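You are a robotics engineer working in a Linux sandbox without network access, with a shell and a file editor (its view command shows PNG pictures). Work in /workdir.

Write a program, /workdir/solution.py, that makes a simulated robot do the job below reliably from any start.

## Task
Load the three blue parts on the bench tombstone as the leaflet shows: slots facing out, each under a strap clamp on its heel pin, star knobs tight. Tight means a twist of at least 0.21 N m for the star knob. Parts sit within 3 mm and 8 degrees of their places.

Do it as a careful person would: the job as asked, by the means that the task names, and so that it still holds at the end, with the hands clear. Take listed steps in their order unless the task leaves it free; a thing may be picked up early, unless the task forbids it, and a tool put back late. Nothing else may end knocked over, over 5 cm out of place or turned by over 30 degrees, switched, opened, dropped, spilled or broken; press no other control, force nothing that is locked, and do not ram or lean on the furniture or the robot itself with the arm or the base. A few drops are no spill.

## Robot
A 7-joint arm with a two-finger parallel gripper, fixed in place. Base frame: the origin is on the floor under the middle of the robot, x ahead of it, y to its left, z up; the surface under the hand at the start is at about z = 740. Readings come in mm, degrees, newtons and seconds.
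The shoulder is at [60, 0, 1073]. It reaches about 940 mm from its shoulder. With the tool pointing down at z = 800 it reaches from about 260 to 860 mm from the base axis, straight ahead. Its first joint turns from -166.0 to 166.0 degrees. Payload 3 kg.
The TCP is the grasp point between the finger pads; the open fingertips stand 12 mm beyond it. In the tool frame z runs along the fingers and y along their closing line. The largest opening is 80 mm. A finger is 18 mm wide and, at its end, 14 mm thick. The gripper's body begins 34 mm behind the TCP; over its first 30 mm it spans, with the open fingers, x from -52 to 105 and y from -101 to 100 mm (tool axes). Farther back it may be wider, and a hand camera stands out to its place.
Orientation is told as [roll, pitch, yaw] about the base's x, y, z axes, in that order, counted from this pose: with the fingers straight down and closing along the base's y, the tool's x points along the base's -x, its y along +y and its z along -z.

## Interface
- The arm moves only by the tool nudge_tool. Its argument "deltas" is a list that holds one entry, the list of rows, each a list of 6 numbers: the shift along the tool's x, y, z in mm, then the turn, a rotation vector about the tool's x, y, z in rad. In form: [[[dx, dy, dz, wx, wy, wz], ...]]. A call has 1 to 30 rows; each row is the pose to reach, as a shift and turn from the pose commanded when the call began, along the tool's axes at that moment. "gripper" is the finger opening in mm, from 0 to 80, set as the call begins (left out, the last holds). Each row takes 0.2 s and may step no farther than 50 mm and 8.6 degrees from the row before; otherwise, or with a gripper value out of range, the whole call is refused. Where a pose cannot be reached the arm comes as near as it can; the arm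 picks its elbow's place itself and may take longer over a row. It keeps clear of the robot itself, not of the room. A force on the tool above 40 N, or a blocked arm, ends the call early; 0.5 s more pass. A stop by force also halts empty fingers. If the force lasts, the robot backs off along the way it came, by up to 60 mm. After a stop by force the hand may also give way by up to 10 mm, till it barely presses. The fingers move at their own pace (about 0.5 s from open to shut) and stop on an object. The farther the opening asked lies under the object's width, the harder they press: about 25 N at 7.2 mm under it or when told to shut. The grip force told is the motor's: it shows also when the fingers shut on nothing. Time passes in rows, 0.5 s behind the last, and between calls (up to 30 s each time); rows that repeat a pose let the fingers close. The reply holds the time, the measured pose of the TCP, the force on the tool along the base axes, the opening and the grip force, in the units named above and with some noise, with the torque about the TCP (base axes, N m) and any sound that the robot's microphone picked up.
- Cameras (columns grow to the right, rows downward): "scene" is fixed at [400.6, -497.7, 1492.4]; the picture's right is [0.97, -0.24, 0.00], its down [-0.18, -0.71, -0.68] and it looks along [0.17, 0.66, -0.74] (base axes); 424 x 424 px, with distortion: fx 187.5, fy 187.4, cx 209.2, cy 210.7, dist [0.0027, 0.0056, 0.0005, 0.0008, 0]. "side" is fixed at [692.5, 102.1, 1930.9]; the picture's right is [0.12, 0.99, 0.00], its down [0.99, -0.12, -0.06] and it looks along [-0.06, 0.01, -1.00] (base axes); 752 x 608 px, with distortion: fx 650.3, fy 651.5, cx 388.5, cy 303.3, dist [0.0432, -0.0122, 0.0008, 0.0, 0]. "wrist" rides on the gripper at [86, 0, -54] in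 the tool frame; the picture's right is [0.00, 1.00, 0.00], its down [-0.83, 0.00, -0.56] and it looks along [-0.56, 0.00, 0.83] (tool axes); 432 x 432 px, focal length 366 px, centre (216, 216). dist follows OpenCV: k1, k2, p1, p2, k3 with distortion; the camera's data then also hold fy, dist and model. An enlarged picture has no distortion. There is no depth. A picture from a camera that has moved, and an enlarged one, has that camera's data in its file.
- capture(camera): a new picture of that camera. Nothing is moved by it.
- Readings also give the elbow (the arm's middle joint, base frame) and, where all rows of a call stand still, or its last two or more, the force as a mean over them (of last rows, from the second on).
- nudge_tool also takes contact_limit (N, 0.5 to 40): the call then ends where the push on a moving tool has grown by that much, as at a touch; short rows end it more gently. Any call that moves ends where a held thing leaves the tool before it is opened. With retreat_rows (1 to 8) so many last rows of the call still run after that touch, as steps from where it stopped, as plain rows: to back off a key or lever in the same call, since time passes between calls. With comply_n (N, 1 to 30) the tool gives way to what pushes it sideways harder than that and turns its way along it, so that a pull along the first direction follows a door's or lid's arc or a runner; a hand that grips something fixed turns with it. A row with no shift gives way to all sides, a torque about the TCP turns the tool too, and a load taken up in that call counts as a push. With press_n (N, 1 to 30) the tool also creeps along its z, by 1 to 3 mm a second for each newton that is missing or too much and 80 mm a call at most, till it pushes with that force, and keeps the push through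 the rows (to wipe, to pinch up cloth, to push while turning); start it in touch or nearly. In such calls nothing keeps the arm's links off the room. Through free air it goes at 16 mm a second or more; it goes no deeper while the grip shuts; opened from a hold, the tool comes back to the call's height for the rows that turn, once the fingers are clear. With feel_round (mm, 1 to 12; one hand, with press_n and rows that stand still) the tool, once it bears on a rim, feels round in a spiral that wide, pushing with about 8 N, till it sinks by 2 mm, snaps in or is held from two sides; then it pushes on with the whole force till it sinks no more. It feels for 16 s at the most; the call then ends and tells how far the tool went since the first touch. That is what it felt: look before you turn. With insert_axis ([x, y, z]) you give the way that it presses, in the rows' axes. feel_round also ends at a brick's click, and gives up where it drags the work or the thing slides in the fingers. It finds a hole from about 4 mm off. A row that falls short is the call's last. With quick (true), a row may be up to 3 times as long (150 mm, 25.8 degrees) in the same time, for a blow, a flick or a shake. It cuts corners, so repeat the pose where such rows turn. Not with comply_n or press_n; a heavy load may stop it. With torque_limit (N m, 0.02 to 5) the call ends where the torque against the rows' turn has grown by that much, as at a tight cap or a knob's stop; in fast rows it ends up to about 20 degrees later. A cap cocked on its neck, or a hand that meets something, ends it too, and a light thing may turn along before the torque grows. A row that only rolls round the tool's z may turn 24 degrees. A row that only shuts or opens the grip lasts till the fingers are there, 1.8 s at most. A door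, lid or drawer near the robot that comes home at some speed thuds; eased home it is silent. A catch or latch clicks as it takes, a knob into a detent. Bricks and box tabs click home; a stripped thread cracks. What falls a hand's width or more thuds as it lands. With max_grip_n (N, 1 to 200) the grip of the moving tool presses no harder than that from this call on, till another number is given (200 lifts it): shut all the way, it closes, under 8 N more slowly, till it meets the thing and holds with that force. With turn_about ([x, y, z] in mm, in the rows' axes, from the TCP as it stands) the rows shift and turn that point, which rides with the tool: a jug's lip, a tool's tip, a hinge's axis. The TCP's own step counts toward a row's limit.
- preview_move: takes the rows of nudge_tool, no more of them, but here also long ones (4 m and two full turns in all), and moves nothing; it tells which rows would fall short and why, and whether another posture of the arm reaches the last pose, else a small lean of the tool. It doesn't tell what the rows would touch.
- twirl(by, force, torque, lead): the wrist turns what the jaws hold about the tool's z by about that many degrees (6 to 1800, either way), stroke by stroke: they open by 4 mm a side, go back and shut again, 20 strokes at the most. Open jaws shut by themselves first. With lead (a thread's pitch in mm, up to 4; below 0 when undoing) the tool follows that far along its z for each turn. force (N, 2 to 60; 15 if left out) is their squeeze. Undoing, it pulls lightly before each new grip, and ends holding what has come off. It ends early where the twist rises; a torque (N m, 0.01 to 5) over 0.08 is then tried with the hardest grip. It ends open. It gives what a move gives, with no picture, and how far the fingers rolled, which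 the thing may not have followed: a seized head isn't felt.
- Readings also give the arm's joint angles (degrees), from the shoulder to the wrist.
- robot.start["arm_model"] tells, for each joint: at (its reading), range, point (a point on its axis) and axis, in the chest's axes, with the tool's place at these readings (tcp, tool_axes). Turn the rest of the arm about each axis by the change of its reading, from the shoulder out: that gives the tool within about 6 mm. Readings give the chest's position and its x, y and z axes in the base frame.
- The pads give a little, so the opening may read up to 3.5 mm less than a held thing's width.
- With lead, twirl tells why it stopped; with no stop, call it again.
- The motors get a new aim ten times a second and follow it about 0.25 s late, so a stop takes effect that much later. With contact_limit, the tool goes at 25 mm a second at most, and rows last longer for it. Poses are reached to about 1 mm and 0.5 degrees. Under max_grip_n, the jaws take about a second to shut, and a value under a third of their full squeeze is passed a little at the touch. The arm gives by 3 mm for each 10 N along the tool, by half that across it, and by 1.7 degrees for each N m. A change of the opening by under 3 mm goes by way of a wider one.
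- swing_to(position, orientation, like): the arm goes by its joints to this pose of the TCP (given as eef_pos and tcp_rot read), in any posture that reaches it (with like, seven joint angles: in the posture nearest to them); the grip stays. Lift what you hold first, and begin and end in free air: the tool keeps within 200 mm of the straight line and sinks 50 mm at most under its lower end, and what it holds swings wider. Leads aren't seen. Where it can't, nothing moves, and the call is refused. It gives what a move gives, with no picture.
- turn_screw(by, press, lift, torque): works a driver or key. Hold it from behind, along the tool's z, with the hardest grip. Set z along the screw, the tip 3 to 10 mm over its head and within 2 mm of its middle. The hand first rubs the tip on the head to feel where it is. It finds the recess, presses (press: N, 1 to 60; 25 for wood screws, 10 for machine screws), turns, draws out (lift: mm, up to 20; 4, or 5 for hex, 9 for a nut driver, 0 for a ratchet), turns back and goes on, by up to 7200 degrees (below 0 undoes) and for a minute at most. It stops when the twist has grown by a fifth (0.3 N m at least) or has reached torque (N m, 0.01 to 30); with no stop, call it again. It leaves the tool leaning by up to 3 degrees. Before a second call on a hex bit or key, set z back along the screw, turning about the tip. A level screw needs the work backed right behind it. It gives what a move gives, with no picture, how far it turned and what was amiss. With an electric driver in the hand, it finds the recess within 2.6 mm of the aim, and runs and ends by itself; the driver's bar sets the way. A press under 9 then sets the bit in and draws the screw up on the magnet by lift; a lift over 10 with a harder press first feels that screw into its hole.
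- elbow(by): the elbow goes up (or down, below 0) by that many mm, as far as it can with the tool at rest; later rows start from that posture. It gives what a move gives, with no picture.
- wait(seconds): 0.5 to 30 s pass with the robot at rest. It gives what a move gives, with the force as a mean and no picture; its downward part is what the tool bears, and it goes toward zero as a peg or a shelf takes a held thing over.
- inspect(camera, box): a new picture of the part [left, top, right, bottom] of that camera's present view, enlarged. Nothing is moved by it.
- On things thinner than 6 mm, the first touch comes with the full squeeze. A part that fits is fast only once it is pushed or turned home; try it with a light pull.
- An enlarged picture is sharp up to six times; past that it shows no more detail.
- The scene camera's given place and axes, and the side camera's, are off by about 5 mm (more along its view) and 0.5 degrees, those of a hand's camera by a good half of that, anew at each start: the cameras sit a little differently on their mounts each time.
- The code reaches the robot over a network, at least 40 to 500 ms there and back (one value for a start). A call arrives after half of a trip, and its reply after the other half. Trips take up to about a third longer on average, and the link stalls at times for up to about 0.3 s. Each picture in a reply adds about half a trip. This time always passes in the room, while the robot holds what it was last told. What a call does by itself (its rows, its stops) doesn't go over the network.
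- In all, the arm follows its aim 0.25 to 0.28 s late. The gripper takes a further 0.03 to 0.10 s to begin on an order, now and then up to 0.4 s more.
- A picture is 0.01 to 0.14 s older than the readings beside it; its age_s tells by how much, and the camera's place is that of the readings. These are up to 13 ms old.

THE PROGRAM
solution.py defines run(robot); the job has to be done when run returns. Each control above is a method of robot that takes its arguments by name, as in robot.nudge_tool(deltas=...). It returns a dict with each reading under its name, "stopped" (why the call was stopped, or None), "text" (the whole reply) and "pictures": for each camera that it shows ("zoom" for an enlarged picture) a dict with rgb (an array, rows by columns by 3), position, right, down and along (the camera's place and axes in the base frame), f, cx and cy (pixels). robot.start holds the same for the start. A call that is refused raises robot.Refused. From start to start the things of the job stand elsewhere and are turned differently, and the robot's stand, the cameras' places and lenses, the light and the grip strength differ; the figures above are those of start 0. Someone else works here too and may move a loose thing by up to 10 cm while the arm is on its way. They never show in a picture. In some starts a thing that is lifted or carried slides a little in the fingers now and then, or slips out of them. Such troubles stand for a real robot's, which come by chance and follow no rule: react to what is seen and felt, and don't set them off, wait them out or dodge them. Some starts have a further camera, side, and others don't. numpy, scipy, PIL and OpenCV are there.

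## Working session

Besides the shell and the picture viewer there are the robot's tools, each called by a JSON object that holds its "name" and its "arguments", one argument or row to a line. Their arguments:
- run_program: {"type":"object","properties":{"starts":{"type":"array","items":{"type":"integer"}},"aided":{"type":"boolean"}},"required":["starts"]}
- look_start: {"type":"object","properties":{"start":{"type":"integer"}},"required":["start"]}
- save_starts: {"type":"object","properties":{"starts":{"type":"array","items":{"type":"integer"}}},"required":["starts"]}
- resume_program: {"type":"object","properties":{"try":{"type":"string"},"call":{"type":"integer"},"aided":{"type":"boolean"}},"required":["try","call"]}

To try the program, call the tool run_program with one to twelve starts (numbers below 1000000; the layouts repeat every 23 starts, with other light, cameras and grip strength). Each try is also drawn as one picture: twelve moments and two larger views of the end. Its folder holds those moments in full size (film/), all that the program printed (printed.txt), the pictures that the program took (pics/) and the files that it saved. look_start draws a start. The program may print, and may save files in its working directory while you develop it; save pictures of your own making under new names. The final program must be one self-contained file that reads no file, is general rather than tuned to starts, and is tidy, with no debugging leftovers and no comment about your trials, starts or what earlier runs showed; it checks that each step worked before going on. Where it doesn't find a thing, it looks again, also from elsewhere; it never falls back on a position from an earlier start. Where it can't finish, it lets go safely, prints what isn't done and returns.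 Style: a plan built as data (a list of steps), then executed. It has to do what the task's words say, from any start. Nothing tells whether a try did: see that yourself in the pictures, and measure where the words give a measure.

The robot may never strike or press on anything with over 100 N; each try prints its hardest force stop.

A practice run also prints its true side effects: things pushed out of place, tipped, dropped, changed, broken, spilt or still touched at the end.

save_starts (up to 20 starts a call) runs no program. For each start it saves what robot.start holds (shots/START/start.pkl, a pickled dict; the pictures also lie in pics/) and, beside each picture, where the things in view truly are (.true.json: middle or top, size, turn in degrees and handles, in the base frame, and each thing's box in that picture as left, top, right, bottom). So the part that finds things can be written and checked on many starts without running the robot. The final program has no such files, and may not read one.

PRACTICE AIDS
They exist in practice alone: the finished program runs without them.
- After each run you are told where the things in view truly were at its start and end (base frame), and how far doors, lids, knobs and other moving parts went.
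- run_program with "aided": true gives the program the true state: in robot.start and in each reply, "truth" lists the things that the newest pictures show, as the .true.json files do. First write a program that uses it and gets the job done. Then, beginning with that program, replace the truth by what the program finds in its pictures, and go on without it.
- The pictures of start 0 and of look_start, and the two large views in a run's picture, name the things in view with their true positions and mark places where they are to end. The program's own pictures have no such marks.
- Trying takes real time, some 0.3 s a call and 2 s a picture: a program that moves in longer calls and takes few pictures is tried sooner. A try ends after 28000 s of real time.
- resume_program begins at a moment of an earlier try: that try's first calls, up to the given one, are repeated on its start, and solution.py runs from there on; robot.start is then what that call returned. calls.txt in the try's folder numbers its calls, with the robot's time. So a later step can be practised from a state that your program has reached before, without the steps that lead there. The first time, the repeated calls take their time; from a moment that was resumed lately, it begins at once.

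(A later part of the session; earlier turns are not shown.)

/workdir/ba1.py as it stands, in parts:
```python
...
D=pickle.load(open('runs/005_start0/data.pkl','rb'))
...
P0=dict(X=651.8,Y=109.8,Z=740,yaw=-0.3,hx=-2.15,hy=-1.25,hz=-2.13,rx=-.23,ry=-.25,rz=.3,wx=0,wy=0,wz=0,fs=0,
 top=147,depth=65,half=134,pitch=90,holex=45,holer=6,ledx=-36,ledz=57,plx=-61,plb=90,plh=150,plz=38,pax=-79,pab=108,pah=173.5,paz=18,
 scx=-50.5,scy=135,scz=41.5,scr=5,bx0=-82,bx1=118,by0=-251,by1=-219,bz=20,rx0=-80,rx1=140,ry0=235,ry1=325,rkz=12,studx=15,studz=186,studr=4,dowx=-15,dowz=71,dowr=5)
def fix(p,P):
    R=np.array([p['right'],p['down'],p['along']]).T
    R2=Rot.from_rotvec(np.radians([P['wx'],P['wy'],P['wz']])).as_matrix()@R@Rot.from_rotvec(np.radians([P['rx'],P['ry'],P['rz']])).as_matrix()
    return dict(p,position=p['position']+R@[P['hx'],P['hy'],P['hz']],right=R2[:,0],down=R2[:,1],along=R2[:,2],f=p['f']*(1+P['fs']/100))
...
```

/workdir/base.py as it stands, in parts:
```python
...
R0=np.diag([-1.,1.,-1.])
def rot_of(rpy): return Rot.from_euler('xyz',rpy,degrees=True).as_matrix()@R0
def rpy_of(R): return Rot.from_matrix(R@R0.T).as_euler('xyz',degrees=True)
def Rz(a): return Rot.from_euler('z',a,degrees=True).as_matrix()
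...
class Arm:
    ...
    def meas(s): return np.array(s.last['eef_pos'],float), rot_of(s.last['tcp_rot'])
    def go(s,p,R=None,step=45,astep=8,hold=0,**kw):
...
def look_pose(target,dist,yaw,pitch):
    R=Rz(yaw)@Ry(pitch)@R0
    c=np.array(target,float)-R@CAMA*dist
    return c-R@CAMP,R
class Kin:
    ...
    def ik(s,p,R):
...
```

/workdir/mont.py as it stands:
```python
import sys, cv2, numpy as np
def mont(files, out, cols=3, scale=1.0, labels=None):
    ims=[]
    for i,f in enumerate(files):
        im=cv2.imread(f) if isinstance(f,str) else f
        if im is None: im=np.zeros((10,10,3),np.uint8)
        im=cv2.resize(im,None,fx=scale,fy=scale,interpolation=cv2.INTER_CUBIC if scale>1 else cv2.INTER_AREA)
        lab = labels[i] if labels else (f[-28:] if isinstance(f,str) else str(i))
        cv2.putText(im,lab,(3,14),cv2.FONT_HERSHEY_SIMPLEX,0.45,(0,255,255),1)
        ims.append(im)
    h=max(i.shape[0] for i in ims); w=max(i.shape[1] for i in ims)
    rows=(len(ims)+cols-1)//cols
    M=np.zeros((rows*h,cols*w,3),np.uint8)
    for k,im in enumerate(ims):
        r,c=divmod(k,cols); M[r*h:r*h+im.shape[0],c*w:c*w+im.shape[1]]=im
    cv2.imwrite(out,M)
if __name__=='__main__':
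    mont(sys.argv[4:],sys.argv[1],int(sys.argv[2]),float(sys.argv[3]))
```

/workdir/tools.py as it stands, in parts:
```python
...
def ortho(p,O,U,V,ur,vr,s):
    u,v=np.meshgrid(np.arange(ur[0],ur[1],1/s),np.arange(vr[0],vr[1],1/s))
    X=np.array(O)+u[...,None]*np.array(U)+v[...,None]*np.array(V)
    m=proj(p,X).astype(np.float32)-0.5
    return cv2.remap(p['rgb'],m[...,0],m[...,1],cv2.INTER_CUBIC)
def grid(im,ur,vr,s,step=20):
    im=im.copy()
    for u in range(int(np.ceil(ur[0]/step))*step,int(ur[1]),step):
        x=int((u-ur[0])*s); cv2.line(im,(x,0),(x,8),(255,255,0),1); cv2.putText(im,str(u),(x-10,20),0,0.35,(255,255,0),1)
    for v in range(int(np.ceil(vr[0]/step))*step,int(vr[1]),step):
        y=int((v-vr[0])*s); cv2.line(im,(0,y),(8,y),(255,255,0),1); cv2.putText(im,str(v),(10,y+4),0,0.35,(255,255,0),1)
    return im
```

View /workdir/v/a.png

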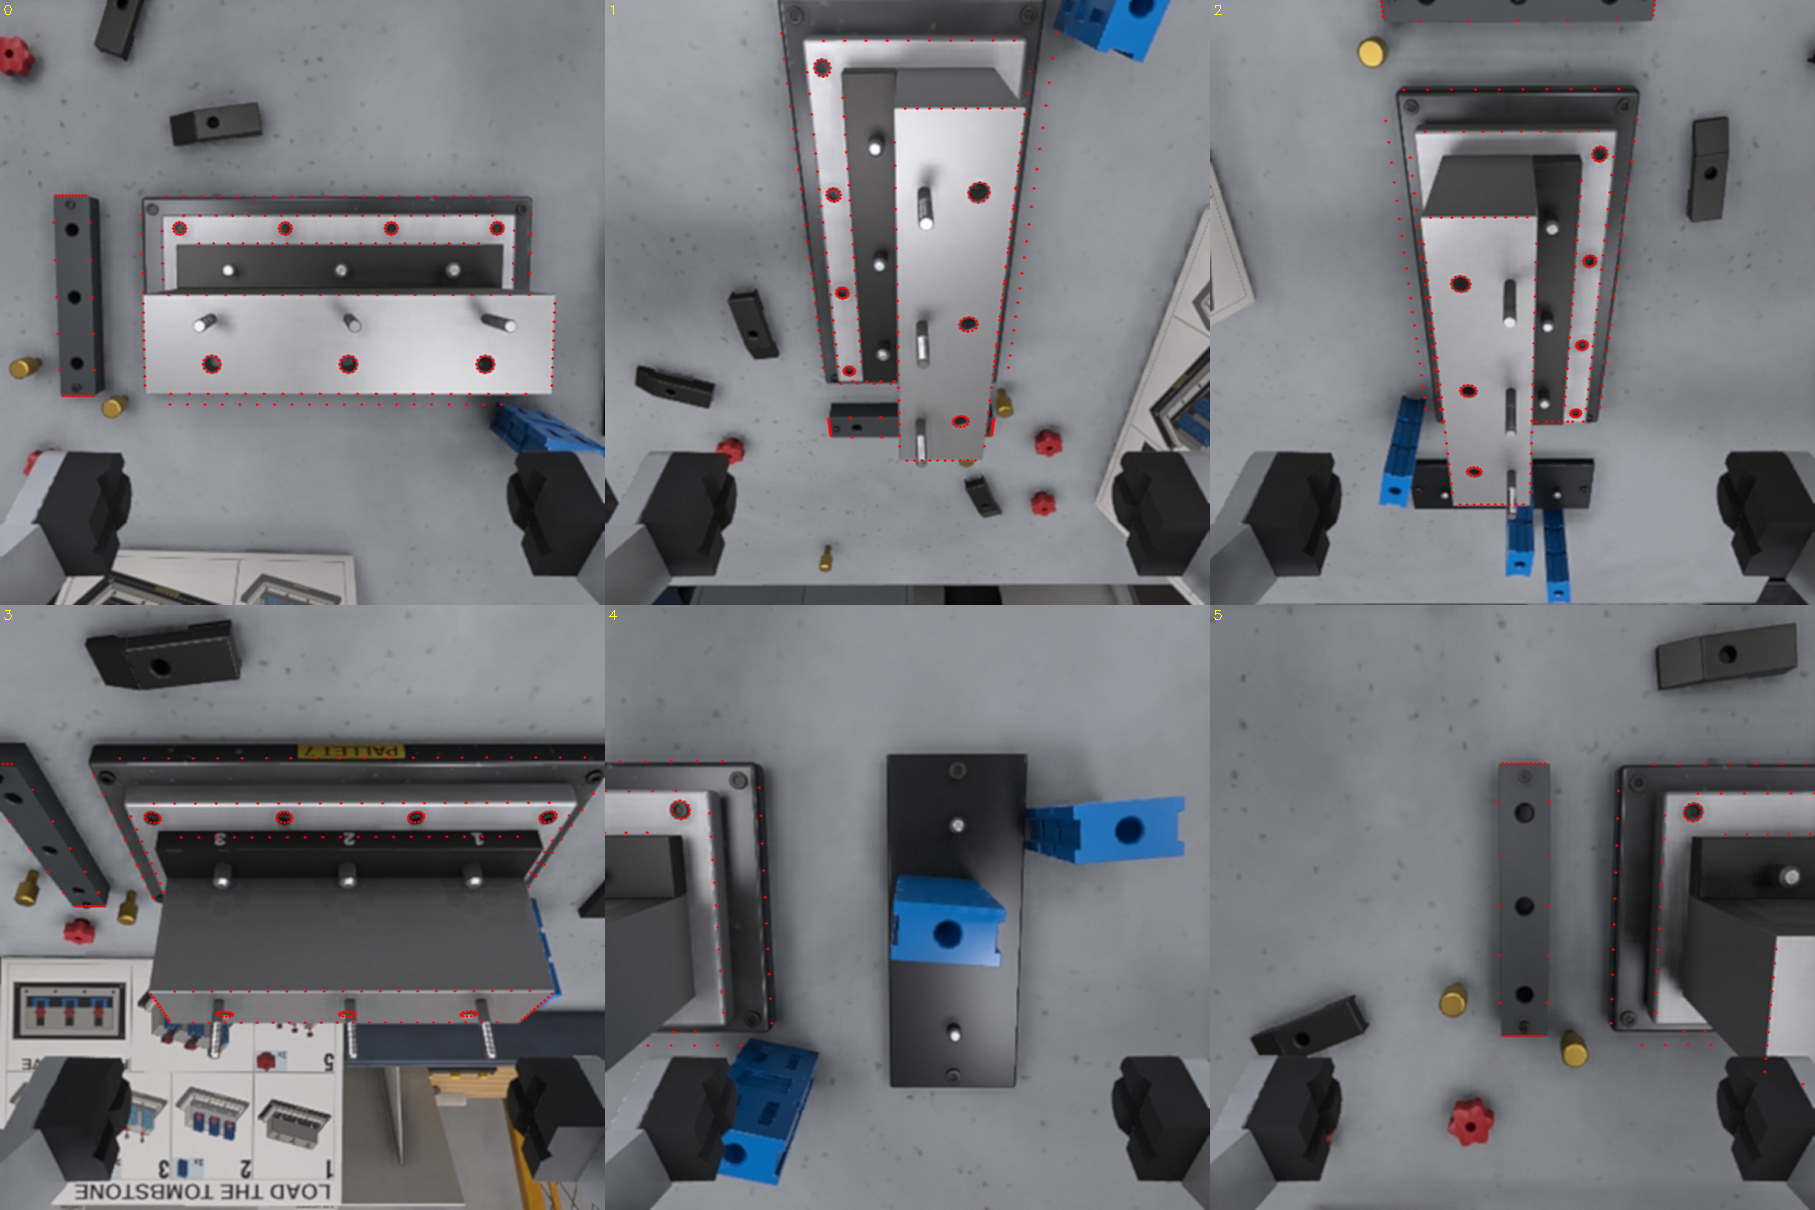

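```bash
cd /workdir; cat > m1.py <<'E'
from ba1 import *
from mont import mont
P=pickle.load(open('P0.pkl','rb')); O=np.array([P['X'],P['Y'],740])
def o(i,org,U,V_,ur,vr,s,step=10):
    return grid(ortho(fix(D[i]['pic'],P),O+org,U,V_,ur,vr,s),ur,vr,s,step)[:,:,::-1].copy()
X,Y,Z=np.eye(3)
ims=[o(15,[0,0,12],X,Y,(-110,150),(120,350),2.6,20),o(16,[0,0,20],X,Y,(-110,150),(-290,-60),2.6,20),
 o(14,[15.5,0,0],Y,-Z,(-30,30),(-200,-135),9),o(14,[-15,0,0],Y,-Z,(-30,30),(-90,-25),9),
 o(3,[0,90,0],X,-Z,(-15,45),(-200,-135),9),o(3,[0,90,0],X,-Z,(-45,15),(-90,-25),9)]
mont(ims,'v/a.png',3,1)
# hand
ims=[]
for i,U in ((27,0),(29,1),(31,1)):
    d=D[i];R=rot_of(d['rot']);t=np.array(d['eef'])
    org=t+(R[:,1]*0 if U==0 else (R[:,0]*-52 if i==29 else R[:,0]*86))
    ims.append(grid(ortho(d['pic'],org,R[:,U],R[:,2],(-130,130),(-230,30),2.4),(-130,130),(-230,30),2.4)[:,:,::-1].copy())
ims=[np.clip(255*(i/255.)**.7,0,255).astype(np.uint8) for i in ims]
mont(ims,'v/b.png',3,1)
E
python3 m1.py
```

```text
(no output)
```

View /workdir/v/a.png

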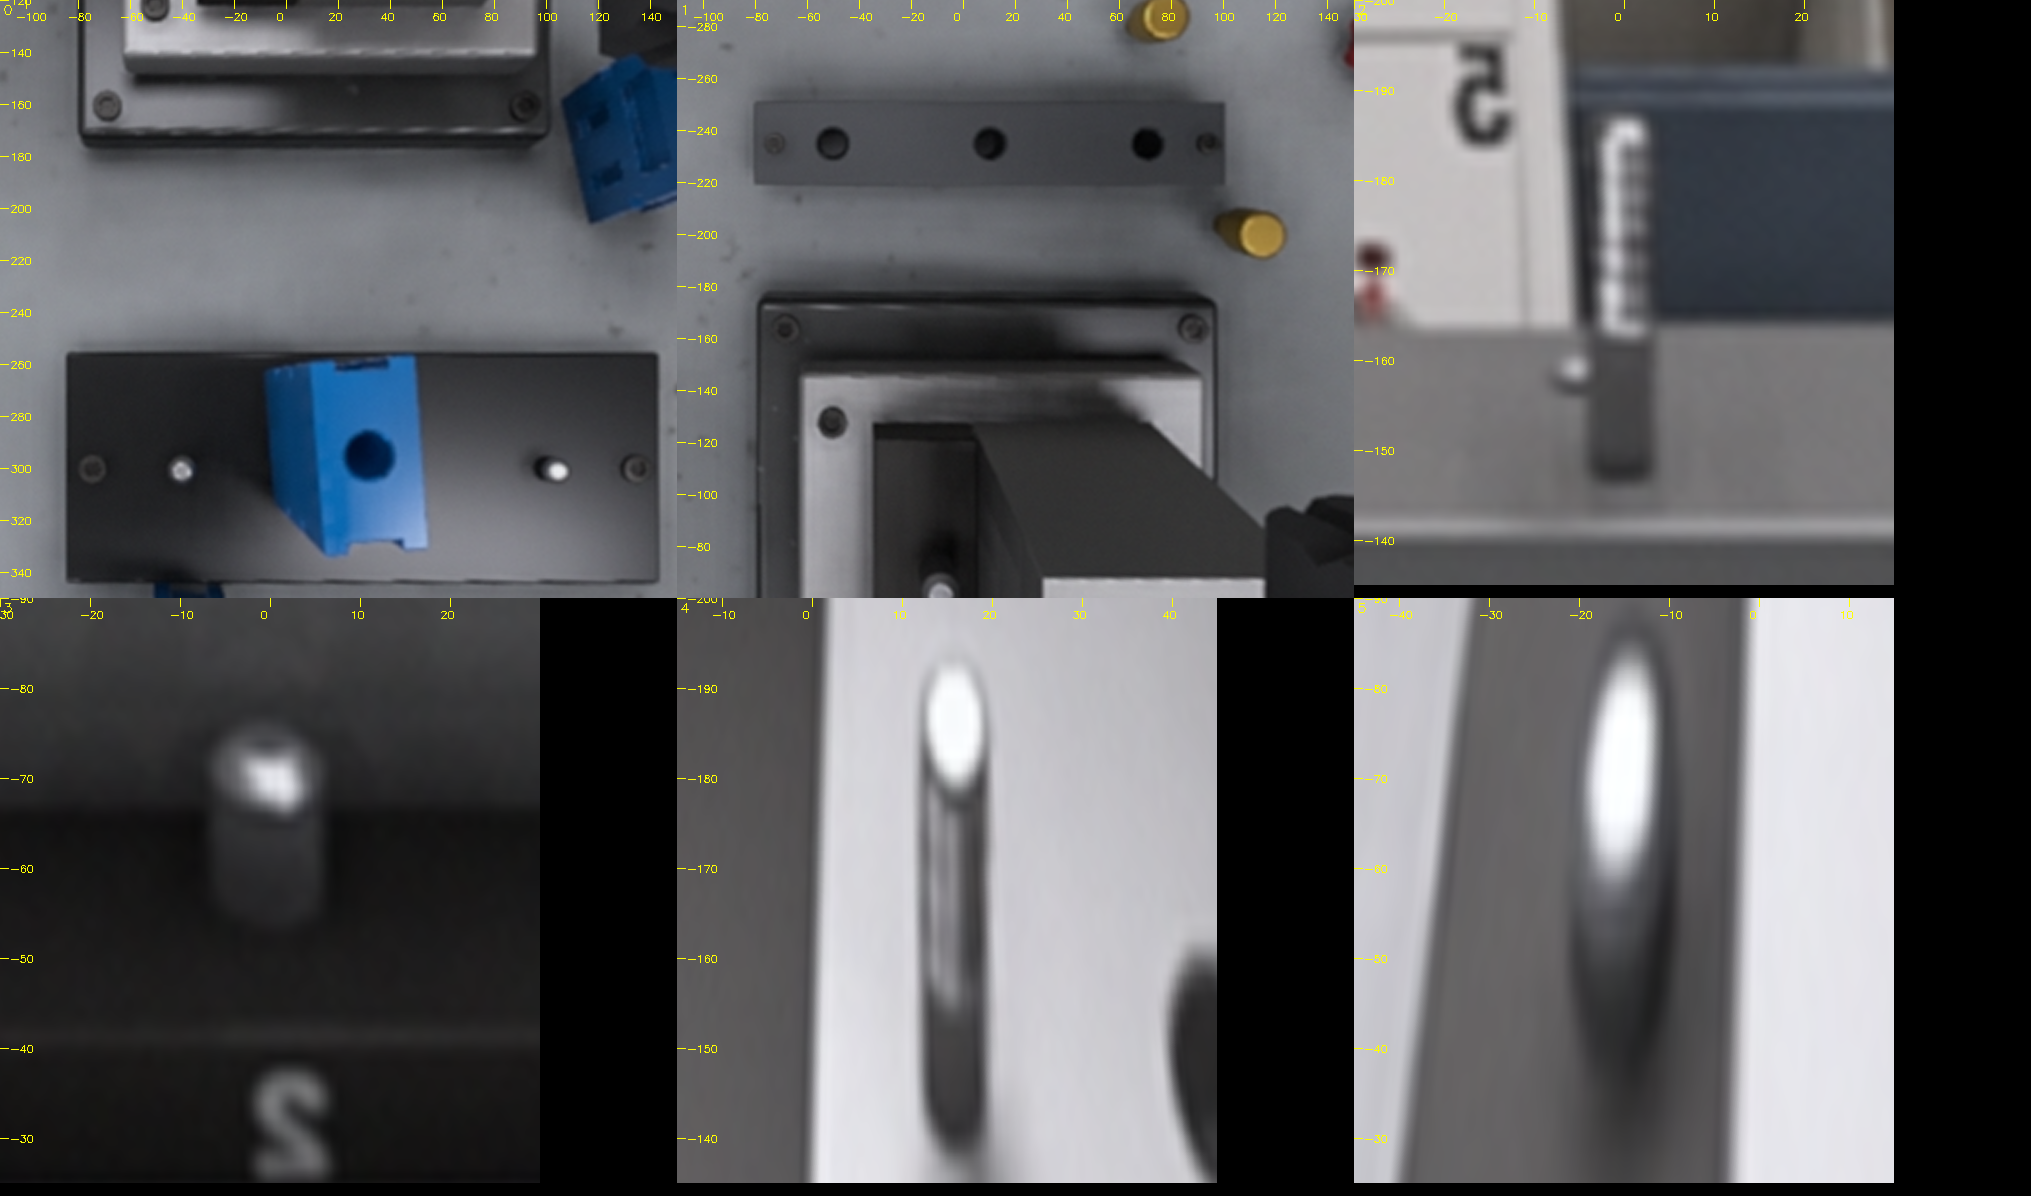

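View /workdir/v/b.png

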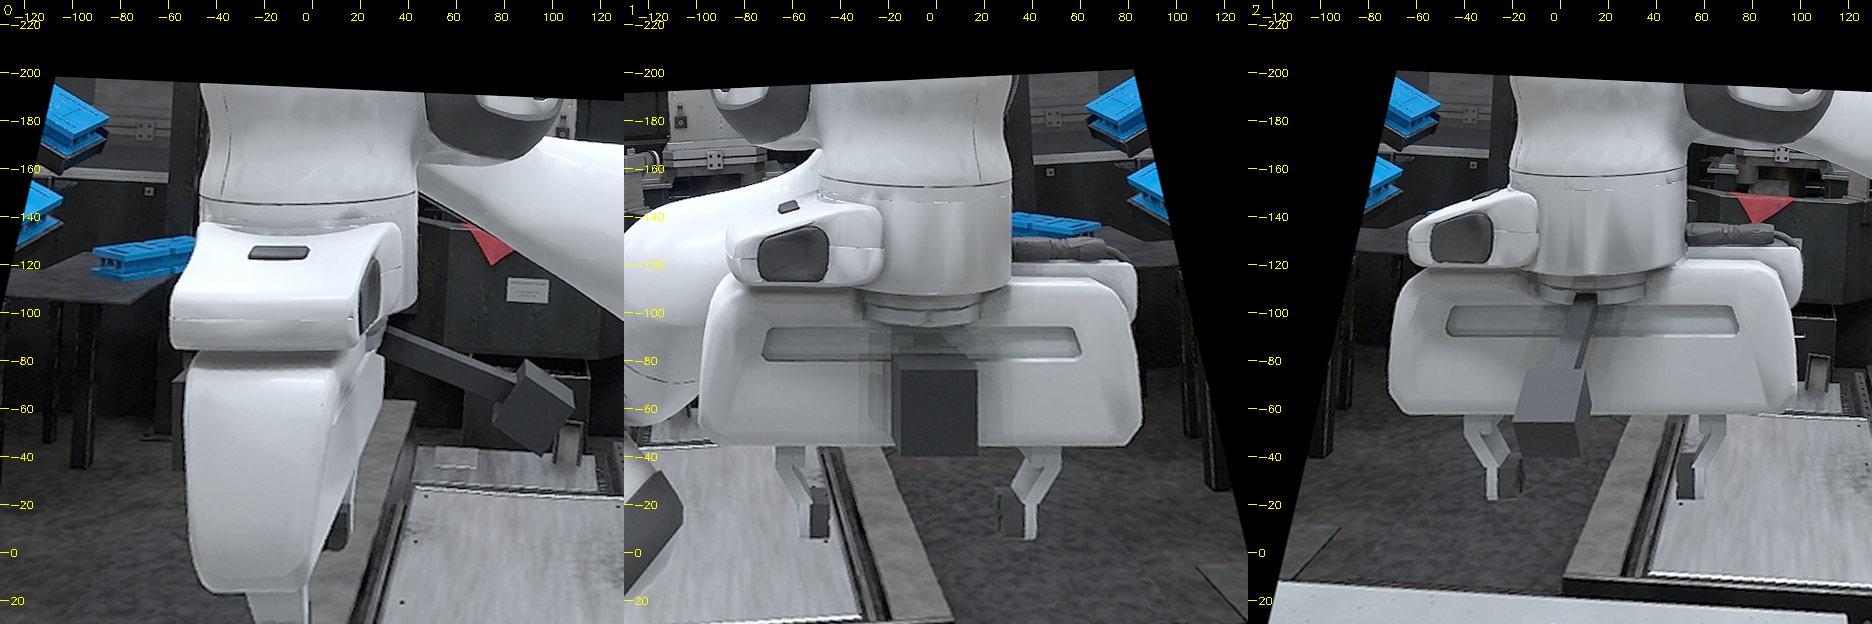

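```bash
cd /workdir
cat > solution.py <<'E'
exec(open('/workdir/base.py').read())
def run(robot):
    a=Arm(robot); K=Kin(robot.start); out=[]
    def swing(p,R):
        q,e=K.ik(p,R); a.last=robot.swing_to(position=list(map(float,p)),orientation=rpy_of(R).tolist(),like=q.tolist()); a.last=robot.wait(seconds=.5); a.p,a.R=a.meas()
    def snap(name,box=None,cam='wrist'):
        r=robot.inspect(camera=cam,box=box) if box else robot.capture(camera=cam)
        out.append(dict(name=name,pic=r['pictures']['zoom' if box else cam],eef=a.last['eef_pos'],rot=a.last['tcp_rot']))
    t=[686,445,754]
    swing(*look_pose(t,400,30,0))
    for yaw,pitch,d in [(30,34,260),(90,-15,260),(-90,-15,260),(0,-15,260),(45,0,260)]:
        swing(*look_pose(t,380,yaw,0)); swing(*look_pose(t,d,yaw,pitch)); snap('part',[126,126,306,306])
    swing(*look_pose([867,374,754],330,20,-10)); snap('part',[126,126,306,306])
    pickle.dump(out,open('data.pkl','wb'))
E
cat > m2.py <<'E'
from ba1 import *
from mont import mont
P=pickle.load(open('P0.pkl','rb'))
def o(i,org,U,V_,ur,vr,s,step=5):
    im=ortho(fix(D[i]['pic'],P),org,U,V_,ur,vr,s); im=np.clip(255*(im/255.)**.7,0,255).astype(np.uint8)
    return grid(im,ur,vr,s,step)[:,:,::-1].copy()
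X,Y,Z=np.eye(3); a=Rz(7)@Y; b=Rz(7)@X; c=np.array([505,1,740.])
ims=[o(17,c+[0,0,16],a,b,(-45,45),(-22,22),9),o(19,c-13*b,a,-Z,(-45,45),(-30,14),9),
 o(21,[448,-176,760],Y,X,(-22,22),(-22,22),9),o(23,[448,-176,740],Y,-Z,(-22,22),(-30,14),9),o(26,[541,-400,740],Y,-Z,(-22,22),(-40,4),9),o(24,[541,-400,774],Y,X,(-22,22),(-22,22),9)]
cv2.imwrite('v/a.png',np.vstack([np.hstack(ims[:2]),np.pad(np.hstack(ims[2:]),((0,0),(0,36),(0,0)))]))
E
python3 m2.py
```

```text
(no output)
```

View /workdir/v/a.png

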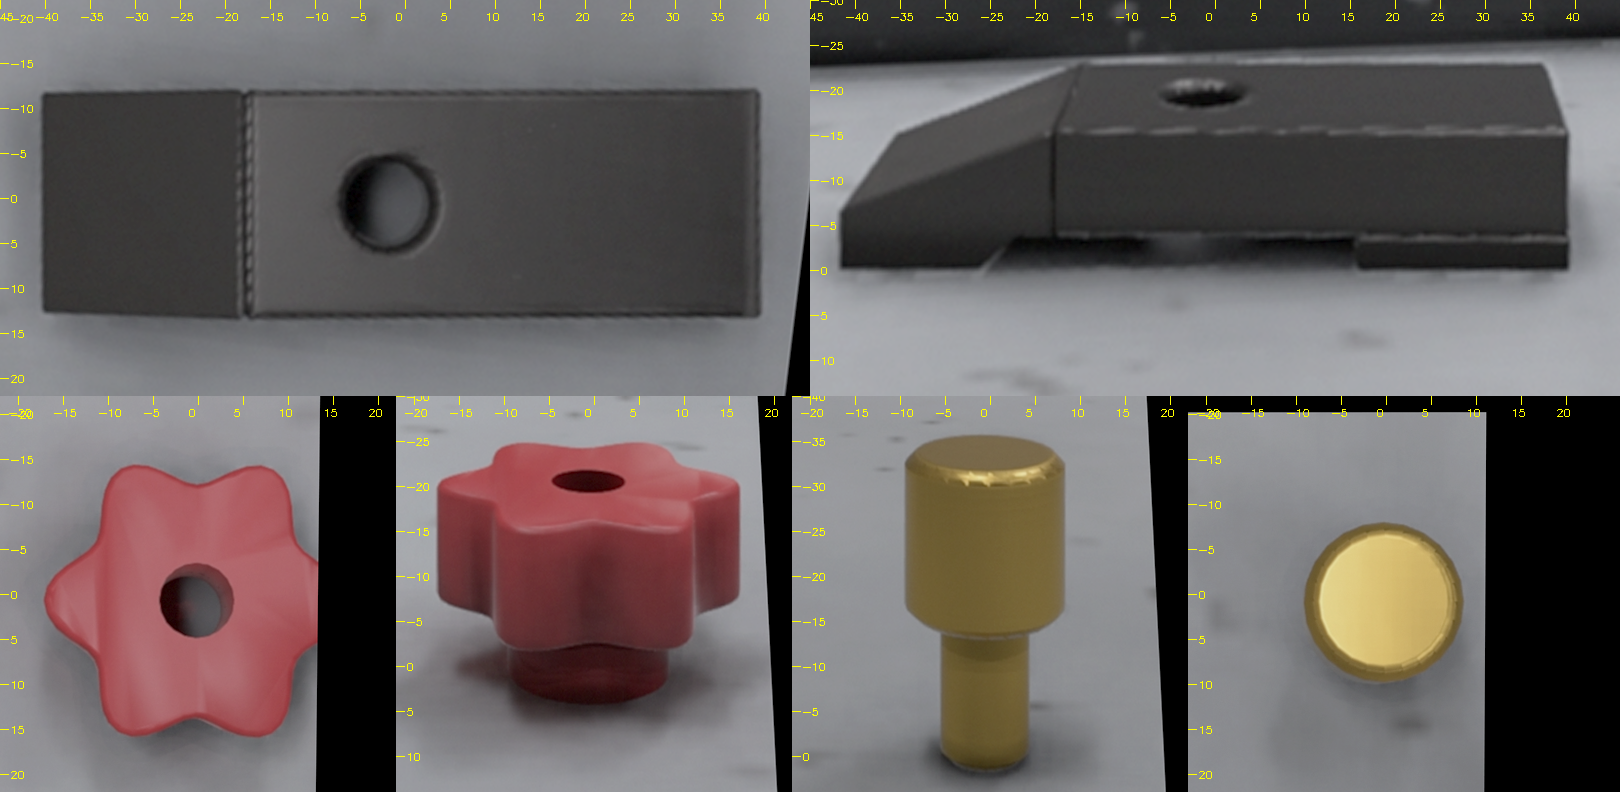

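{"name": "run_program", "arguments": {
  "starts": [6]
}}

```text
start 6: the program crashed; ended at 7 s after 5 calls; force stops 0; side effects: none; picture: runs/007_start6/film.png
truly, at the start (base frame, mm): blue part middle [867.0, 374.0, 754.0], turned 108.0 degrees; heel pin middle [513.0, -359.0, 757.0], turned 166.0 degrees; strap clamp middle [634.0, -337.0, 748.0], turned -161.0 degrees; blue part middle [686.0, 445.0, 754.0], turned -1.0 degrees; heel pin middle [813.0, -264.0, 757.0], turned 69.0 degrees; strap clamp middle [523.0, -263.0, 748.0], turned 143.0 degrees; blue part middle [813.0, 61.0, 792.0], turned 168.0 degrees; heel pin middle [585.0, -422.0, 757.0], turned -179.0 degrees; strap clamp middle [421.0, -322.0, 748.0], turned -132.0 degrees; star knob middle [634.0, -530.0, 750.0], turned -27.0 degrees; star knob middle [759.0, -334.0, 750.0], turned -43.0 degrees; star knob middle [719.0, -422.0, 750.0], turned 51.0 degrees
truly, at the end (base frame, mm): blue part middle [867.0, 374.0, 754.0], turned 108.0 degrees; heel pin middle [513.0, -359.0, 757.0], turned 166.0 degrees; strap clamp middle [634.0, -337.0, 748.0], turned -161.0 degrees; blue part middle [686.0, 445.0, 754.0], turned -1.0 degrees; heel pin middle [813.0, -264.0, 757.0], turned 69.0 degrees; strap clamp middle [523.0, -263.0, 748.0], turned 143.0 degrees; blue part middle [813.0, 61.0, 792.0], turned 168.0 degrees; heel pin middle [585.0, -422.0, 757.0], turned -179.0 degrees; strap clamp middle [421.0, -322.0, 748.0], turned -132.0 degrees; star knob middle [634.0, -530.0, 750.0], turned -27.0 degrees; star knob middle [759.0, -334.0, 750.0], turned -43.0 degrees; star knob middle [719.0, -422.0, 750.0], turned 51.0 degrees
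Traceback (most recent call last):
  File "solution.py", line 12, in run
    swing(*look_pose(t,380,yaw,0)); swing(*look_pose(t,d,yaw,pitch)); snap('part',[126,126,306,306])
                                    ~~~~~^^^^^^^^^^^^^^^^^^^^^^^^^^^
  File "solution.py", line 5, in swing
    q,e=K.ik(p,R); a.last=robot.swing_to(position=list(map(float,p)),orientation=rpy_of(R).tolist(),like=q.tolist()); a.last=robot.wait(seconds=.5); a.p,a.R=a.meas()
                          ~~~~~~~~~~~~~~^^^^^^^^^^^^^^^^^^^^^^^^^^^^^^^^^^^^^^^^^^^^^^^^^^^^^^^^^^^^^^^^^^^^^^^^^^^^
Refused: it found no way there; nothing moved
```

```bash
cd /workdir
python3 - <<'E'
s=open('solution.py').read()
s=s.replace("q,e=K.ik(p,R); a.last","q,e=K.ik(p,R)\n        if e>1e-3: print('skip'); return\n        a.last")
s=s.replace("(30,34,260),","(30,12,280),")
open('solution.py','w').write(s)
E
```

```text
(no output)
```

{"name": "run_program", "arguments": {
  "starts": [6]
}}

```text
start 6: the program ran to its end; ended at 38 s after 26 calls; force stops 0; side effects: none; picture: runs/008_start6/film.png
truly, at the start (base frame, mm): blue part middle [867.0, 374.0, 754.0], turned 108.0 degrees; heel pin middle [513.0, -359.0, 757.0], turned 166.0 degrees; strap clamp middle [634.0, -337.0, 748.0], turned -161.0 degrees; blue part middle [686.0, 445.0, 754.0], turned -1.0 degrees; heel pin middle [813.0, -264.0, 757.0], turned 69.0 degrees; strap clamp middle [523.0, -263.0, 748.0], turned 143.0 degrees; blue part middle [813.0, 61.0, 792.0], turned 168.0 degrees; heel pin middle [585.0, -422.0, 757.0], turned -179.0 degrees; strap clamp middle [421.0, -322.0, 748.0], turned -132.0 degrees; star knob middle [634.0, -530.0, 750.0], turned -27.0 degrees; star knob middle [759.0, -334.0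, 750.0], turned -43.0 degrees; star knob middle [719.0, -422.0, 750.0], turned 51.0 degrees
truly, at the end (base frame, mm): blue part middle [867.0, 374.0, 754.0], turned 108.0 degrees; heel pin middle [513.0, -359.0, 757.0], turned 166.0 degrees; strap clamp middle [634.0, -337.0, 748.0], turned -161.0 degrees; blue part middle [686.0, 445.0, 754.0], turned -1.0 degrees; heel pin middle [813.0, -264.0, 757.0], turned 69.0 degrees; strap clamp middle [523.0, -263.0, 748.0], turned 143.0 degrees; blue part middle [813.0, 61.0, 792.0], turned 168.0 degrees; heel pin middle [585.0, -422.0, 757.0], turned -179.0 degrees; strap clamp middle [421.0, -322.0, 748.0], turned -132.0 degrees; star knob middle [634.0, -530.0, 750.0], turned -27.0 degrees; star knob middle [759.0, -334.0, 750.0], turned -43.0 degrees; star knob middle [719.0, -422.0, 750.0], turned 51.0 degrees
skip
skip
```

```bash
cd /workdir; python3 mont.py v/a.png 3 1.3 runs/008_start6/pics/*zoom.png
```

```text
(no output)
```

View /workdir/v/a.png

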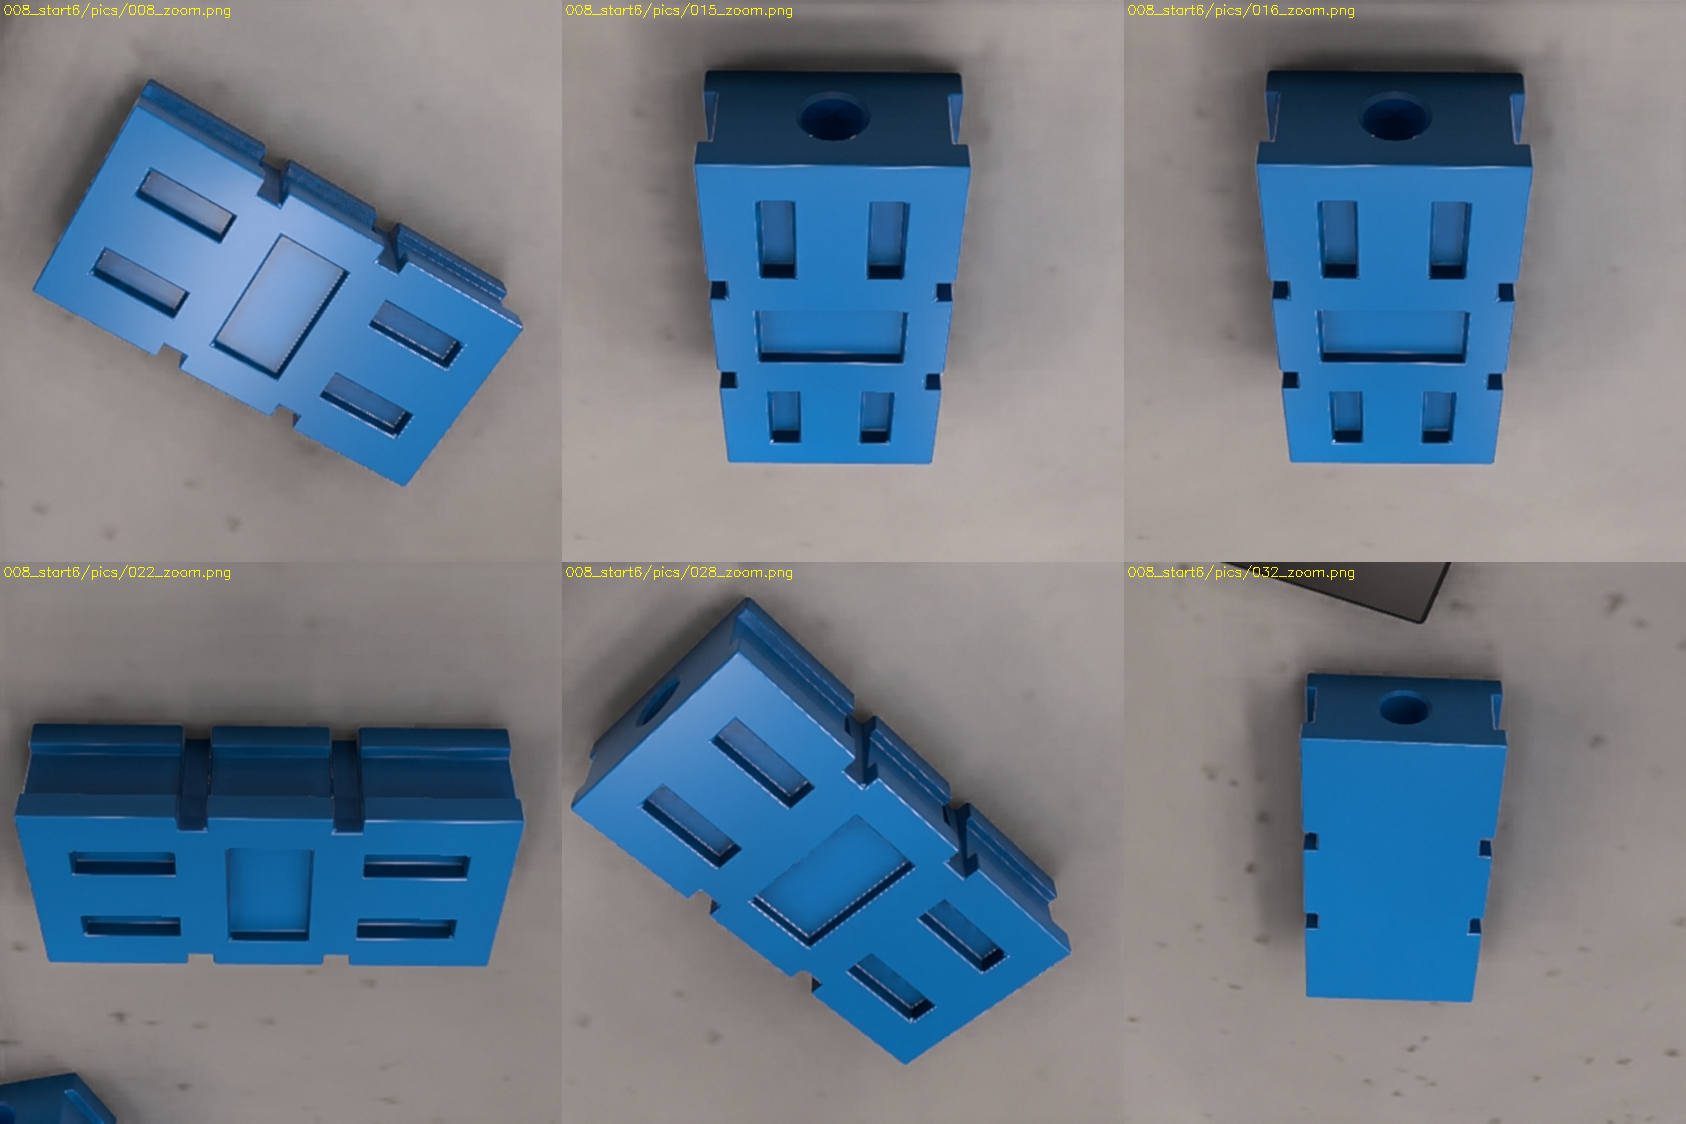

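```bash
cd /workdir
cat > solution.py <<'E'
exec(open('/workdir/base.py').read())
def run(robot):
    a=Arm(robot); K=Kin(robot.start); out=[]; L=open('log.txt','w')
    def show(n):
        r=a.last; print(n,r['eef_pos'],r['tcp_rot'],r['ft_force'],r['wrist_torque'],r['gripper_width'],r['finger_force'],(r['stopped'] or '')[:70],{k:v for k,v in r.items() if k not in robot.start and k not in('joints allow a turn about the tool\'s z of',)},file=L)
    def swing(p,R):
        p=np.array(p,float); q,e=K.ik(p,R)
        a.last=robot.swing_to(position=list(map(float,p)),orientation=rpy_of(R).tolist(),like=q.tolist()); a.p,a.R=a.meas()
    def snap(name,box=None,cam='wrist'):
        r=robot.inspect(camera=cam,box=box) if box else robot.capture(camera=cam)
        out.append(dict(name=name,pic=r['pictures']['zoom' if box else cam],eef=a.last['eef_pos'],rot=a.last['tcp_rot'],w=a.last['gripper_width']))
        pickle.dump(out,open('data.pkl','wb'))
    def pick(p,yaw,w):
        R=Rz(yaw)@R0; swing([p[0],p[1],1050],R); a.go([p[0],p[1],p[2]+45],gripper=w,hold=2); snap('hover'); a.go(p,step=15,hold=1); show('down')
        a.go(a.p,gripper=0,hold=3); show('shut'); a.go([p[0],p[1],1050],step=30,hold=3); show('lift'); snap('held')
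    def put(p,yaw,w,zs):
        R=Rz(yaw)@R0; swing([p[0],p[1],1050],R); a.go([p[0],p[1],zs+12],step=20,hold=1); a.go([p[0],p[1],zs+3],step=3,hold=2); show('above'); snap('above')
        a.go([p[0],p[1],p[2]-4],step=3,contact_limit=6); show('insert'); a.last=robot.wait(seconds=.5); show('wait')
    def release(w):
        a.p,a.R=a.meas(); a.go(a.p,gripper=w,hold=3); show('open'); a.go(a.p+[0,0,50],step=15,hold=2); snap('after'); a.go([a.p[0],a.p[1],1050])
    pick([611,483,834],4,70); put([635,110,892],0,64,906); release(64)
    pick([541,-400,767],0,40); put([695.8,110,898],0,40,914); release(40)
    pick([404,-79,754],-20-180,44) if 0 else pick([404,-79,754],-20,44)
    put([665.8-2,110,917],0,44,938); release(44)
    pick([448,-176,755],90,48); put([665.8,110,934],0,48,941)
    for i in range(3):
        a.last=robot.twirl(by=1080,force=15,torque=0.3,lead=1.25); show('twirl'); print(a.last['text'],file=L); snap('tw')
        if a.last['stopped']: break
    a.p,a.R=a.meas(); a.go(a.p+[0,0,60]); snap('end')
    swing(*look_pose([660,110,890],220,90,-20)); snap('side')
E
```

```text
(no output)
```

{"name": "run_program", "arguments": {
  "starts": [0]
}}

```text
start 0: the program ran to its end; ended at 292 s after 74 calls; force stops 0; side effects: none; picture: runs/009_start0/film.png
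truly, at the start (base frame, mm): blue part middle [780.0, 286.0, 792.0], turned -103.0 degrees; heel pin middle [759.0, -91.0, 757.0], turned -56.0 degrees; strap clamp middle [505.0, 1.0, 748.0], turned 7.0 degrees; blue part middle [611.0, 483.0, 792.0], turned -86.0 degrees; heel pin middle [541.0, -400.0, 757.0], turned 15.0 degrees; strap clamp middle [404.0, -79.0, 748.0], turned -110.0 degrees; blue part middle [658.0, 397.0, 804.0], turned 86.0 degrees; heel pin middle [724.0, -172.0, 757.0], turned 29.0 degrees; strap clamp middle [755.0, -279.0, 748.0], turned 22.0 degrees; star knob middle [820.0, -163.0, 750.0], turned -80.0 degrees; star knob middle [831.0, -280.0, 750.0], turned -17.0 degrees; star knob middle [448.0, -176.0, 750.0], turned -90.0 degrees
truly, at the end (base frame, mm): blue part middle [780.0, 286.0, 792.0], turned -103.0 degrees; heel pin middle [759.0, -91.0, 757.0], turned -56.0 degrees; strap clamp middle [505.0, 1.0, 748.0], turned 7.0 degrees; blue part middle [636.0, 110.0, 850.0], turned -89.0 degrees; heel pin middle [683.0, 91.0, 896.0], turned -24.0 degrees; strap clamp middle [667.0, 111.0, 908.0], turned -86.0 degrees; blue part middle [658.0, 397.0, 804.0], turned 86.0 degrees; heel pin middle [724.0, -172.0, 757.0], turned 29.0 degrees; strap clamp middle [755.0, -279.0, 748.0], turned 22.0 degrees; star knob middle [820.0, -163.0, 750.0], turned -80.0 degrees; star knob middle [831.0, -280.0, 750.0], turned -17.0 degrees; star knob middle [666.0, 110.0, 927.0], turned -116.0 degrees; leaflet middle [1003.0, -84.0, 873.0], turned -91.0 degrees
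```

```bash
cd /workdir; grep -v -E '^(clock|eef_pos|tcp_rot|ft_f|wrist_t|gripper_w|finger_f|elbow|chest)' runs/009_start0/log.txt | cut -c1-420; python3 - <<'E'
import pickle
from mont import mont
D=pickle.load(open('runs/009_start0/data.pkl','rb'))
mont([d['pic']['rgb'][:,:,::-1].copy() for d in D],'v/a.png',5,0.85,[d['name'] for d in D])
E
```

```text
down [610.2, 484.6, 833.2] [-0.2, 0.0, 4.0] [0.9, 0.2, -0.1] [0.0, -0.03, 0.02] 69.9 0.0  {}
shut [610.2, 484.5, 833.2] [-0.2, -0.1, 4.0] [-0.2, 0.0, 0.3] [0.0, 0.01, 0.01] 51.7 24.3  {'mean force': [-0.26, -0.11, 0.24]}
lift [608.5, 483.4, 1051.4] [-0.2, -0.1, 4.0] [-0.1, -0.4, -2.1] [0.03, 0.02, -0.01] 51.7 25.1  {'mean force': [0.04, -0.17, -1.28]}
above [634.9, 109.5, 908.8] [0.1, -0.1, 0.2] [0.0, 0.2, -1.6] [0.02, -0.01, 0.02] 51.7 25.4  {'mean force': [-0.15, 0.57, -0.89]}
insert [635.3, 110.0, 891.0] [-0.1, -0.1, 0.2] [-0.5, -1.1, 0.4] [-0.02, 0.03, 0.0] 51.7 25.1 stopped in row 7: the force on the tool changed by as much as was aske {'stopped in row 7': "the force on the tool changed by as much as was asked; the commanded pose now lies on the row's line, as far along as the tool got"}
wait [635.3, 110.0, 891.0] [-0.1, -0.1, 0.1] [-0.5, -0.8, 0.0] [0.05, -0.04, 0.0] 51.7 25.0  {'mean force': [0.35, 0.16, -0.04]}
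open [635.2, 110.0, 891.0] [-0.1, -0.1, 0.2] [0.0, 0.1, 0.9] [0.0, -0.02, -0.01] 63.9 0.0  {'mean force': [0.02, -0.22, -0.17]}
down [539.4, -400.1, 766.6] [-0.1, -0.1, 0.2] [-0.6, 0.0, 0.0] [0.01, 0.02, 0.02] 39.8 0.1  {}
shut [539.3, -400.1, 766.3] [-0.1, -0.1, 0.2] [0.8, -0.6, 0.1] [-0.02, 0.0, 0.02] 17.4 25.0  {'mean force': [0.05, -0.05, 0.02]}
lift [537.7, -397.7, 1049.4] [-0.1, -0.1, 0.2] [0.2, 0.0, -1.5] [0.0, 0.01, -0.03] 17.4 24.4  {'mean force': [-0.47, 0.02, -0.11]}
above [696.4, 111.4, 916.7] [-0.1, -0.1, 0.2] [-0.5, -0.5, -1.1] [-0.01, -0.02, -0.04] 17.4 25.3  {'mean force': [0.23, 0.16, -0.52]}
insert [697.3, 111.4, 914.4] [-0.1, -0.1, 0.2] [-0.8, -1.0, 0.4] [-0.01, 0.03, -0.02] 17.4 24.7 stopped in row 3: the force on the tool changed by as much as was aske {'stopped in row 3': "the force on the tool changed by as much as was asked; the commanded pose now lies on the row's line, as far along as the tool got"}
wait [697.3, 111.4, 914.4] [-0.1, -0.1, 0.2] [0.4, -0.7, -1.5] [0.02, 0.02, 0.03] 17.4 25.4  {'mean force': [-0.2, 0.18, 0.1]}
open [697.3, 111.4, 914.4] [-0.1, -0.1, 0.2] [-0.3, 0.9, -1.0] [-0.03, 0.04, 0.0] 40.3 0.1  {'mean force': [0.09, 0.0, -0.02]}
down [402.6, -78.3, 755.3] [0.2, 0.1, -19.9] [-0.5, -0.3, 0.4] [0.0, -0.02, 0.01] 44.1 0.0  {}
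shut [402.4, -78.2, 755.3] [0.2, 0.1, -19.9] [0.5, 0.2, -0.1] [-0.01, -0.02, -0.01] 26.0 25.3  {'mean force': [-0.16, -0.08, 0.64]}
lift [404.4, -77.5, 1051.7] [0.2, 0.2, -19.9] [-0.6, 0.3, -2.2] [0.06, 0.03, 0.01] 26.0 25.3  {'mean force': [-0.38, 0.14, -1.34]}
above [663.9, 109.8, 941.4] [0.1, 0.2, -0.1] [-0.4, -0.1, -2.3] [0.01, -0.02, 0.01] 26.0 24.4  {'mean force': [-0.01, 0.18, -2.09]}
insert [665.2, 109.6, 917.9] [0.1, 0.2, -0.1] [0.2, -0.2, -1.9] [-0.02, -0.03, 0.03] 26.0 25.0 stopped in row 10: the force on the tool changed by as much as was ask {'stopped in row 10': "the force on the tool changed by as much as was asked; the commanded pose now lies on the row's line, as far along as the tool got"}
wait [665.1, 109.7, 918.0] [0.1, 0.2, -0.1] [0.5, 0.8, -1.1] [0.01, -0.02, 0.02] 26.0 25.3  {'mean force': [0.0, 0.01, -1.8]}
open [664.1, 109.8, 918.4] [0.0, 0.2, -0.1] [-0.2, -0.8, 1.5] [-0.03, 0.0, 0.01] 43.9 0.3  {'mean force': [0.02, -0.46, 0.64]}
down [445.4, -173.4, 753.8] [0.0, 0.2, 90.0] [0.1, -0.2, -0.8] [0.02, 0.0, 0.0] 48.3 0.0  {}
shut [445.5, -173.4, 753.9] [0.0, 0.2, 90.0] [0.4, -0.8, -0.2] [-0.02, -0.04, 0.03] 31.6 25.2  {'mean force': [0.0, 0.04, 0.09]}
lift [447.9, -174.4, 1051.2] [0.0, 0.2, 90.0] [0.0, -1.0, 0.5] [0.0, 0.0, 0.01] 31.6 25.2  {'mean force': [-0.06, 0.2, 0.1]}
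above [665.5, 110.9, 943.9] [0.1, 0.0, -0.2] [1.0, -0.1, -0.1] [-0.02, 0.03, 0.02] 31.6 25.3  {'mean force': [0.03, -0.32, -0.38]}
insert [667.1, 110.0, 939.9] [0.1, 0.0, -0.2] [-0.4, 0.5, 0.0] [0.01, 0.07, -0.02] 31.5 25.6 stopped in row 3: the force on the tool changed by as much as was aske {'stopped in row 3': "the force on the tool changed by as much as was asked; the commanded pose now lies on the row's line, as far along as the tool got"}
wait [667.1, 110.0, 939.8] [0.1, 0.0, -0.2] [-0.6, -0.2, 0.2] [0.02, 0.0, 0.02] 31.5 25.4  {'mean force': [0.25, -0.08, -0.02]}
twirl [666.2, 110.3, 935.9] [-0.6, 0.3, -120.2] [0.3, -1.0, 0.1] [0.01, 0.01, 0.0] 48.9 0.0  {'mean force': [0.23, -0.22, -0.06], 'fingers rolled': 1020.0, 'strokes': 7}
mean force: [0.23, -0.22, -0.06]
joint angles: [40.3, 24.2, -32.4, 110.9, 17.5, 49.9, 118.9]
fingers rolled: 1020.0
strokes: 7
twirl [666.1, 110.1, 932.9] [0.2, 0.6, -120.5] [-0.3, -0.5, 0.0] [-0.01, -0.01, 0.0] 48.5 0.1  {'mean force': [-0.16, -0.07, -0.14], 'fingers rolled': 900.0, 'strokes': 6}
mean force: [-0.16, -0.07, -0.14]
joint angles: [41.3, 24.3, -33.2, 111.7, 18.0, 48.4, 119.0]
fingers rolled: 900.0
strokes: 6
twirl [665.7, 110.4, 931.1] [0.5, -0.4, -41.0] [-1.3, -0.1, 0.9] [-0.01, 0.03, 0.01] 48.8 0.1  {'mean force': [0.07, 0.45, -0.2], 'fingers rolled': 700.0, 'strokes': 6}
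mean force: [0.07, 0.45, -0.2]
joint angles: [18.5, 20.9, -8.6, 112.5, 4.2, 46.3, 48.6]
fingers rolled: 700.0
strokes: 6
```

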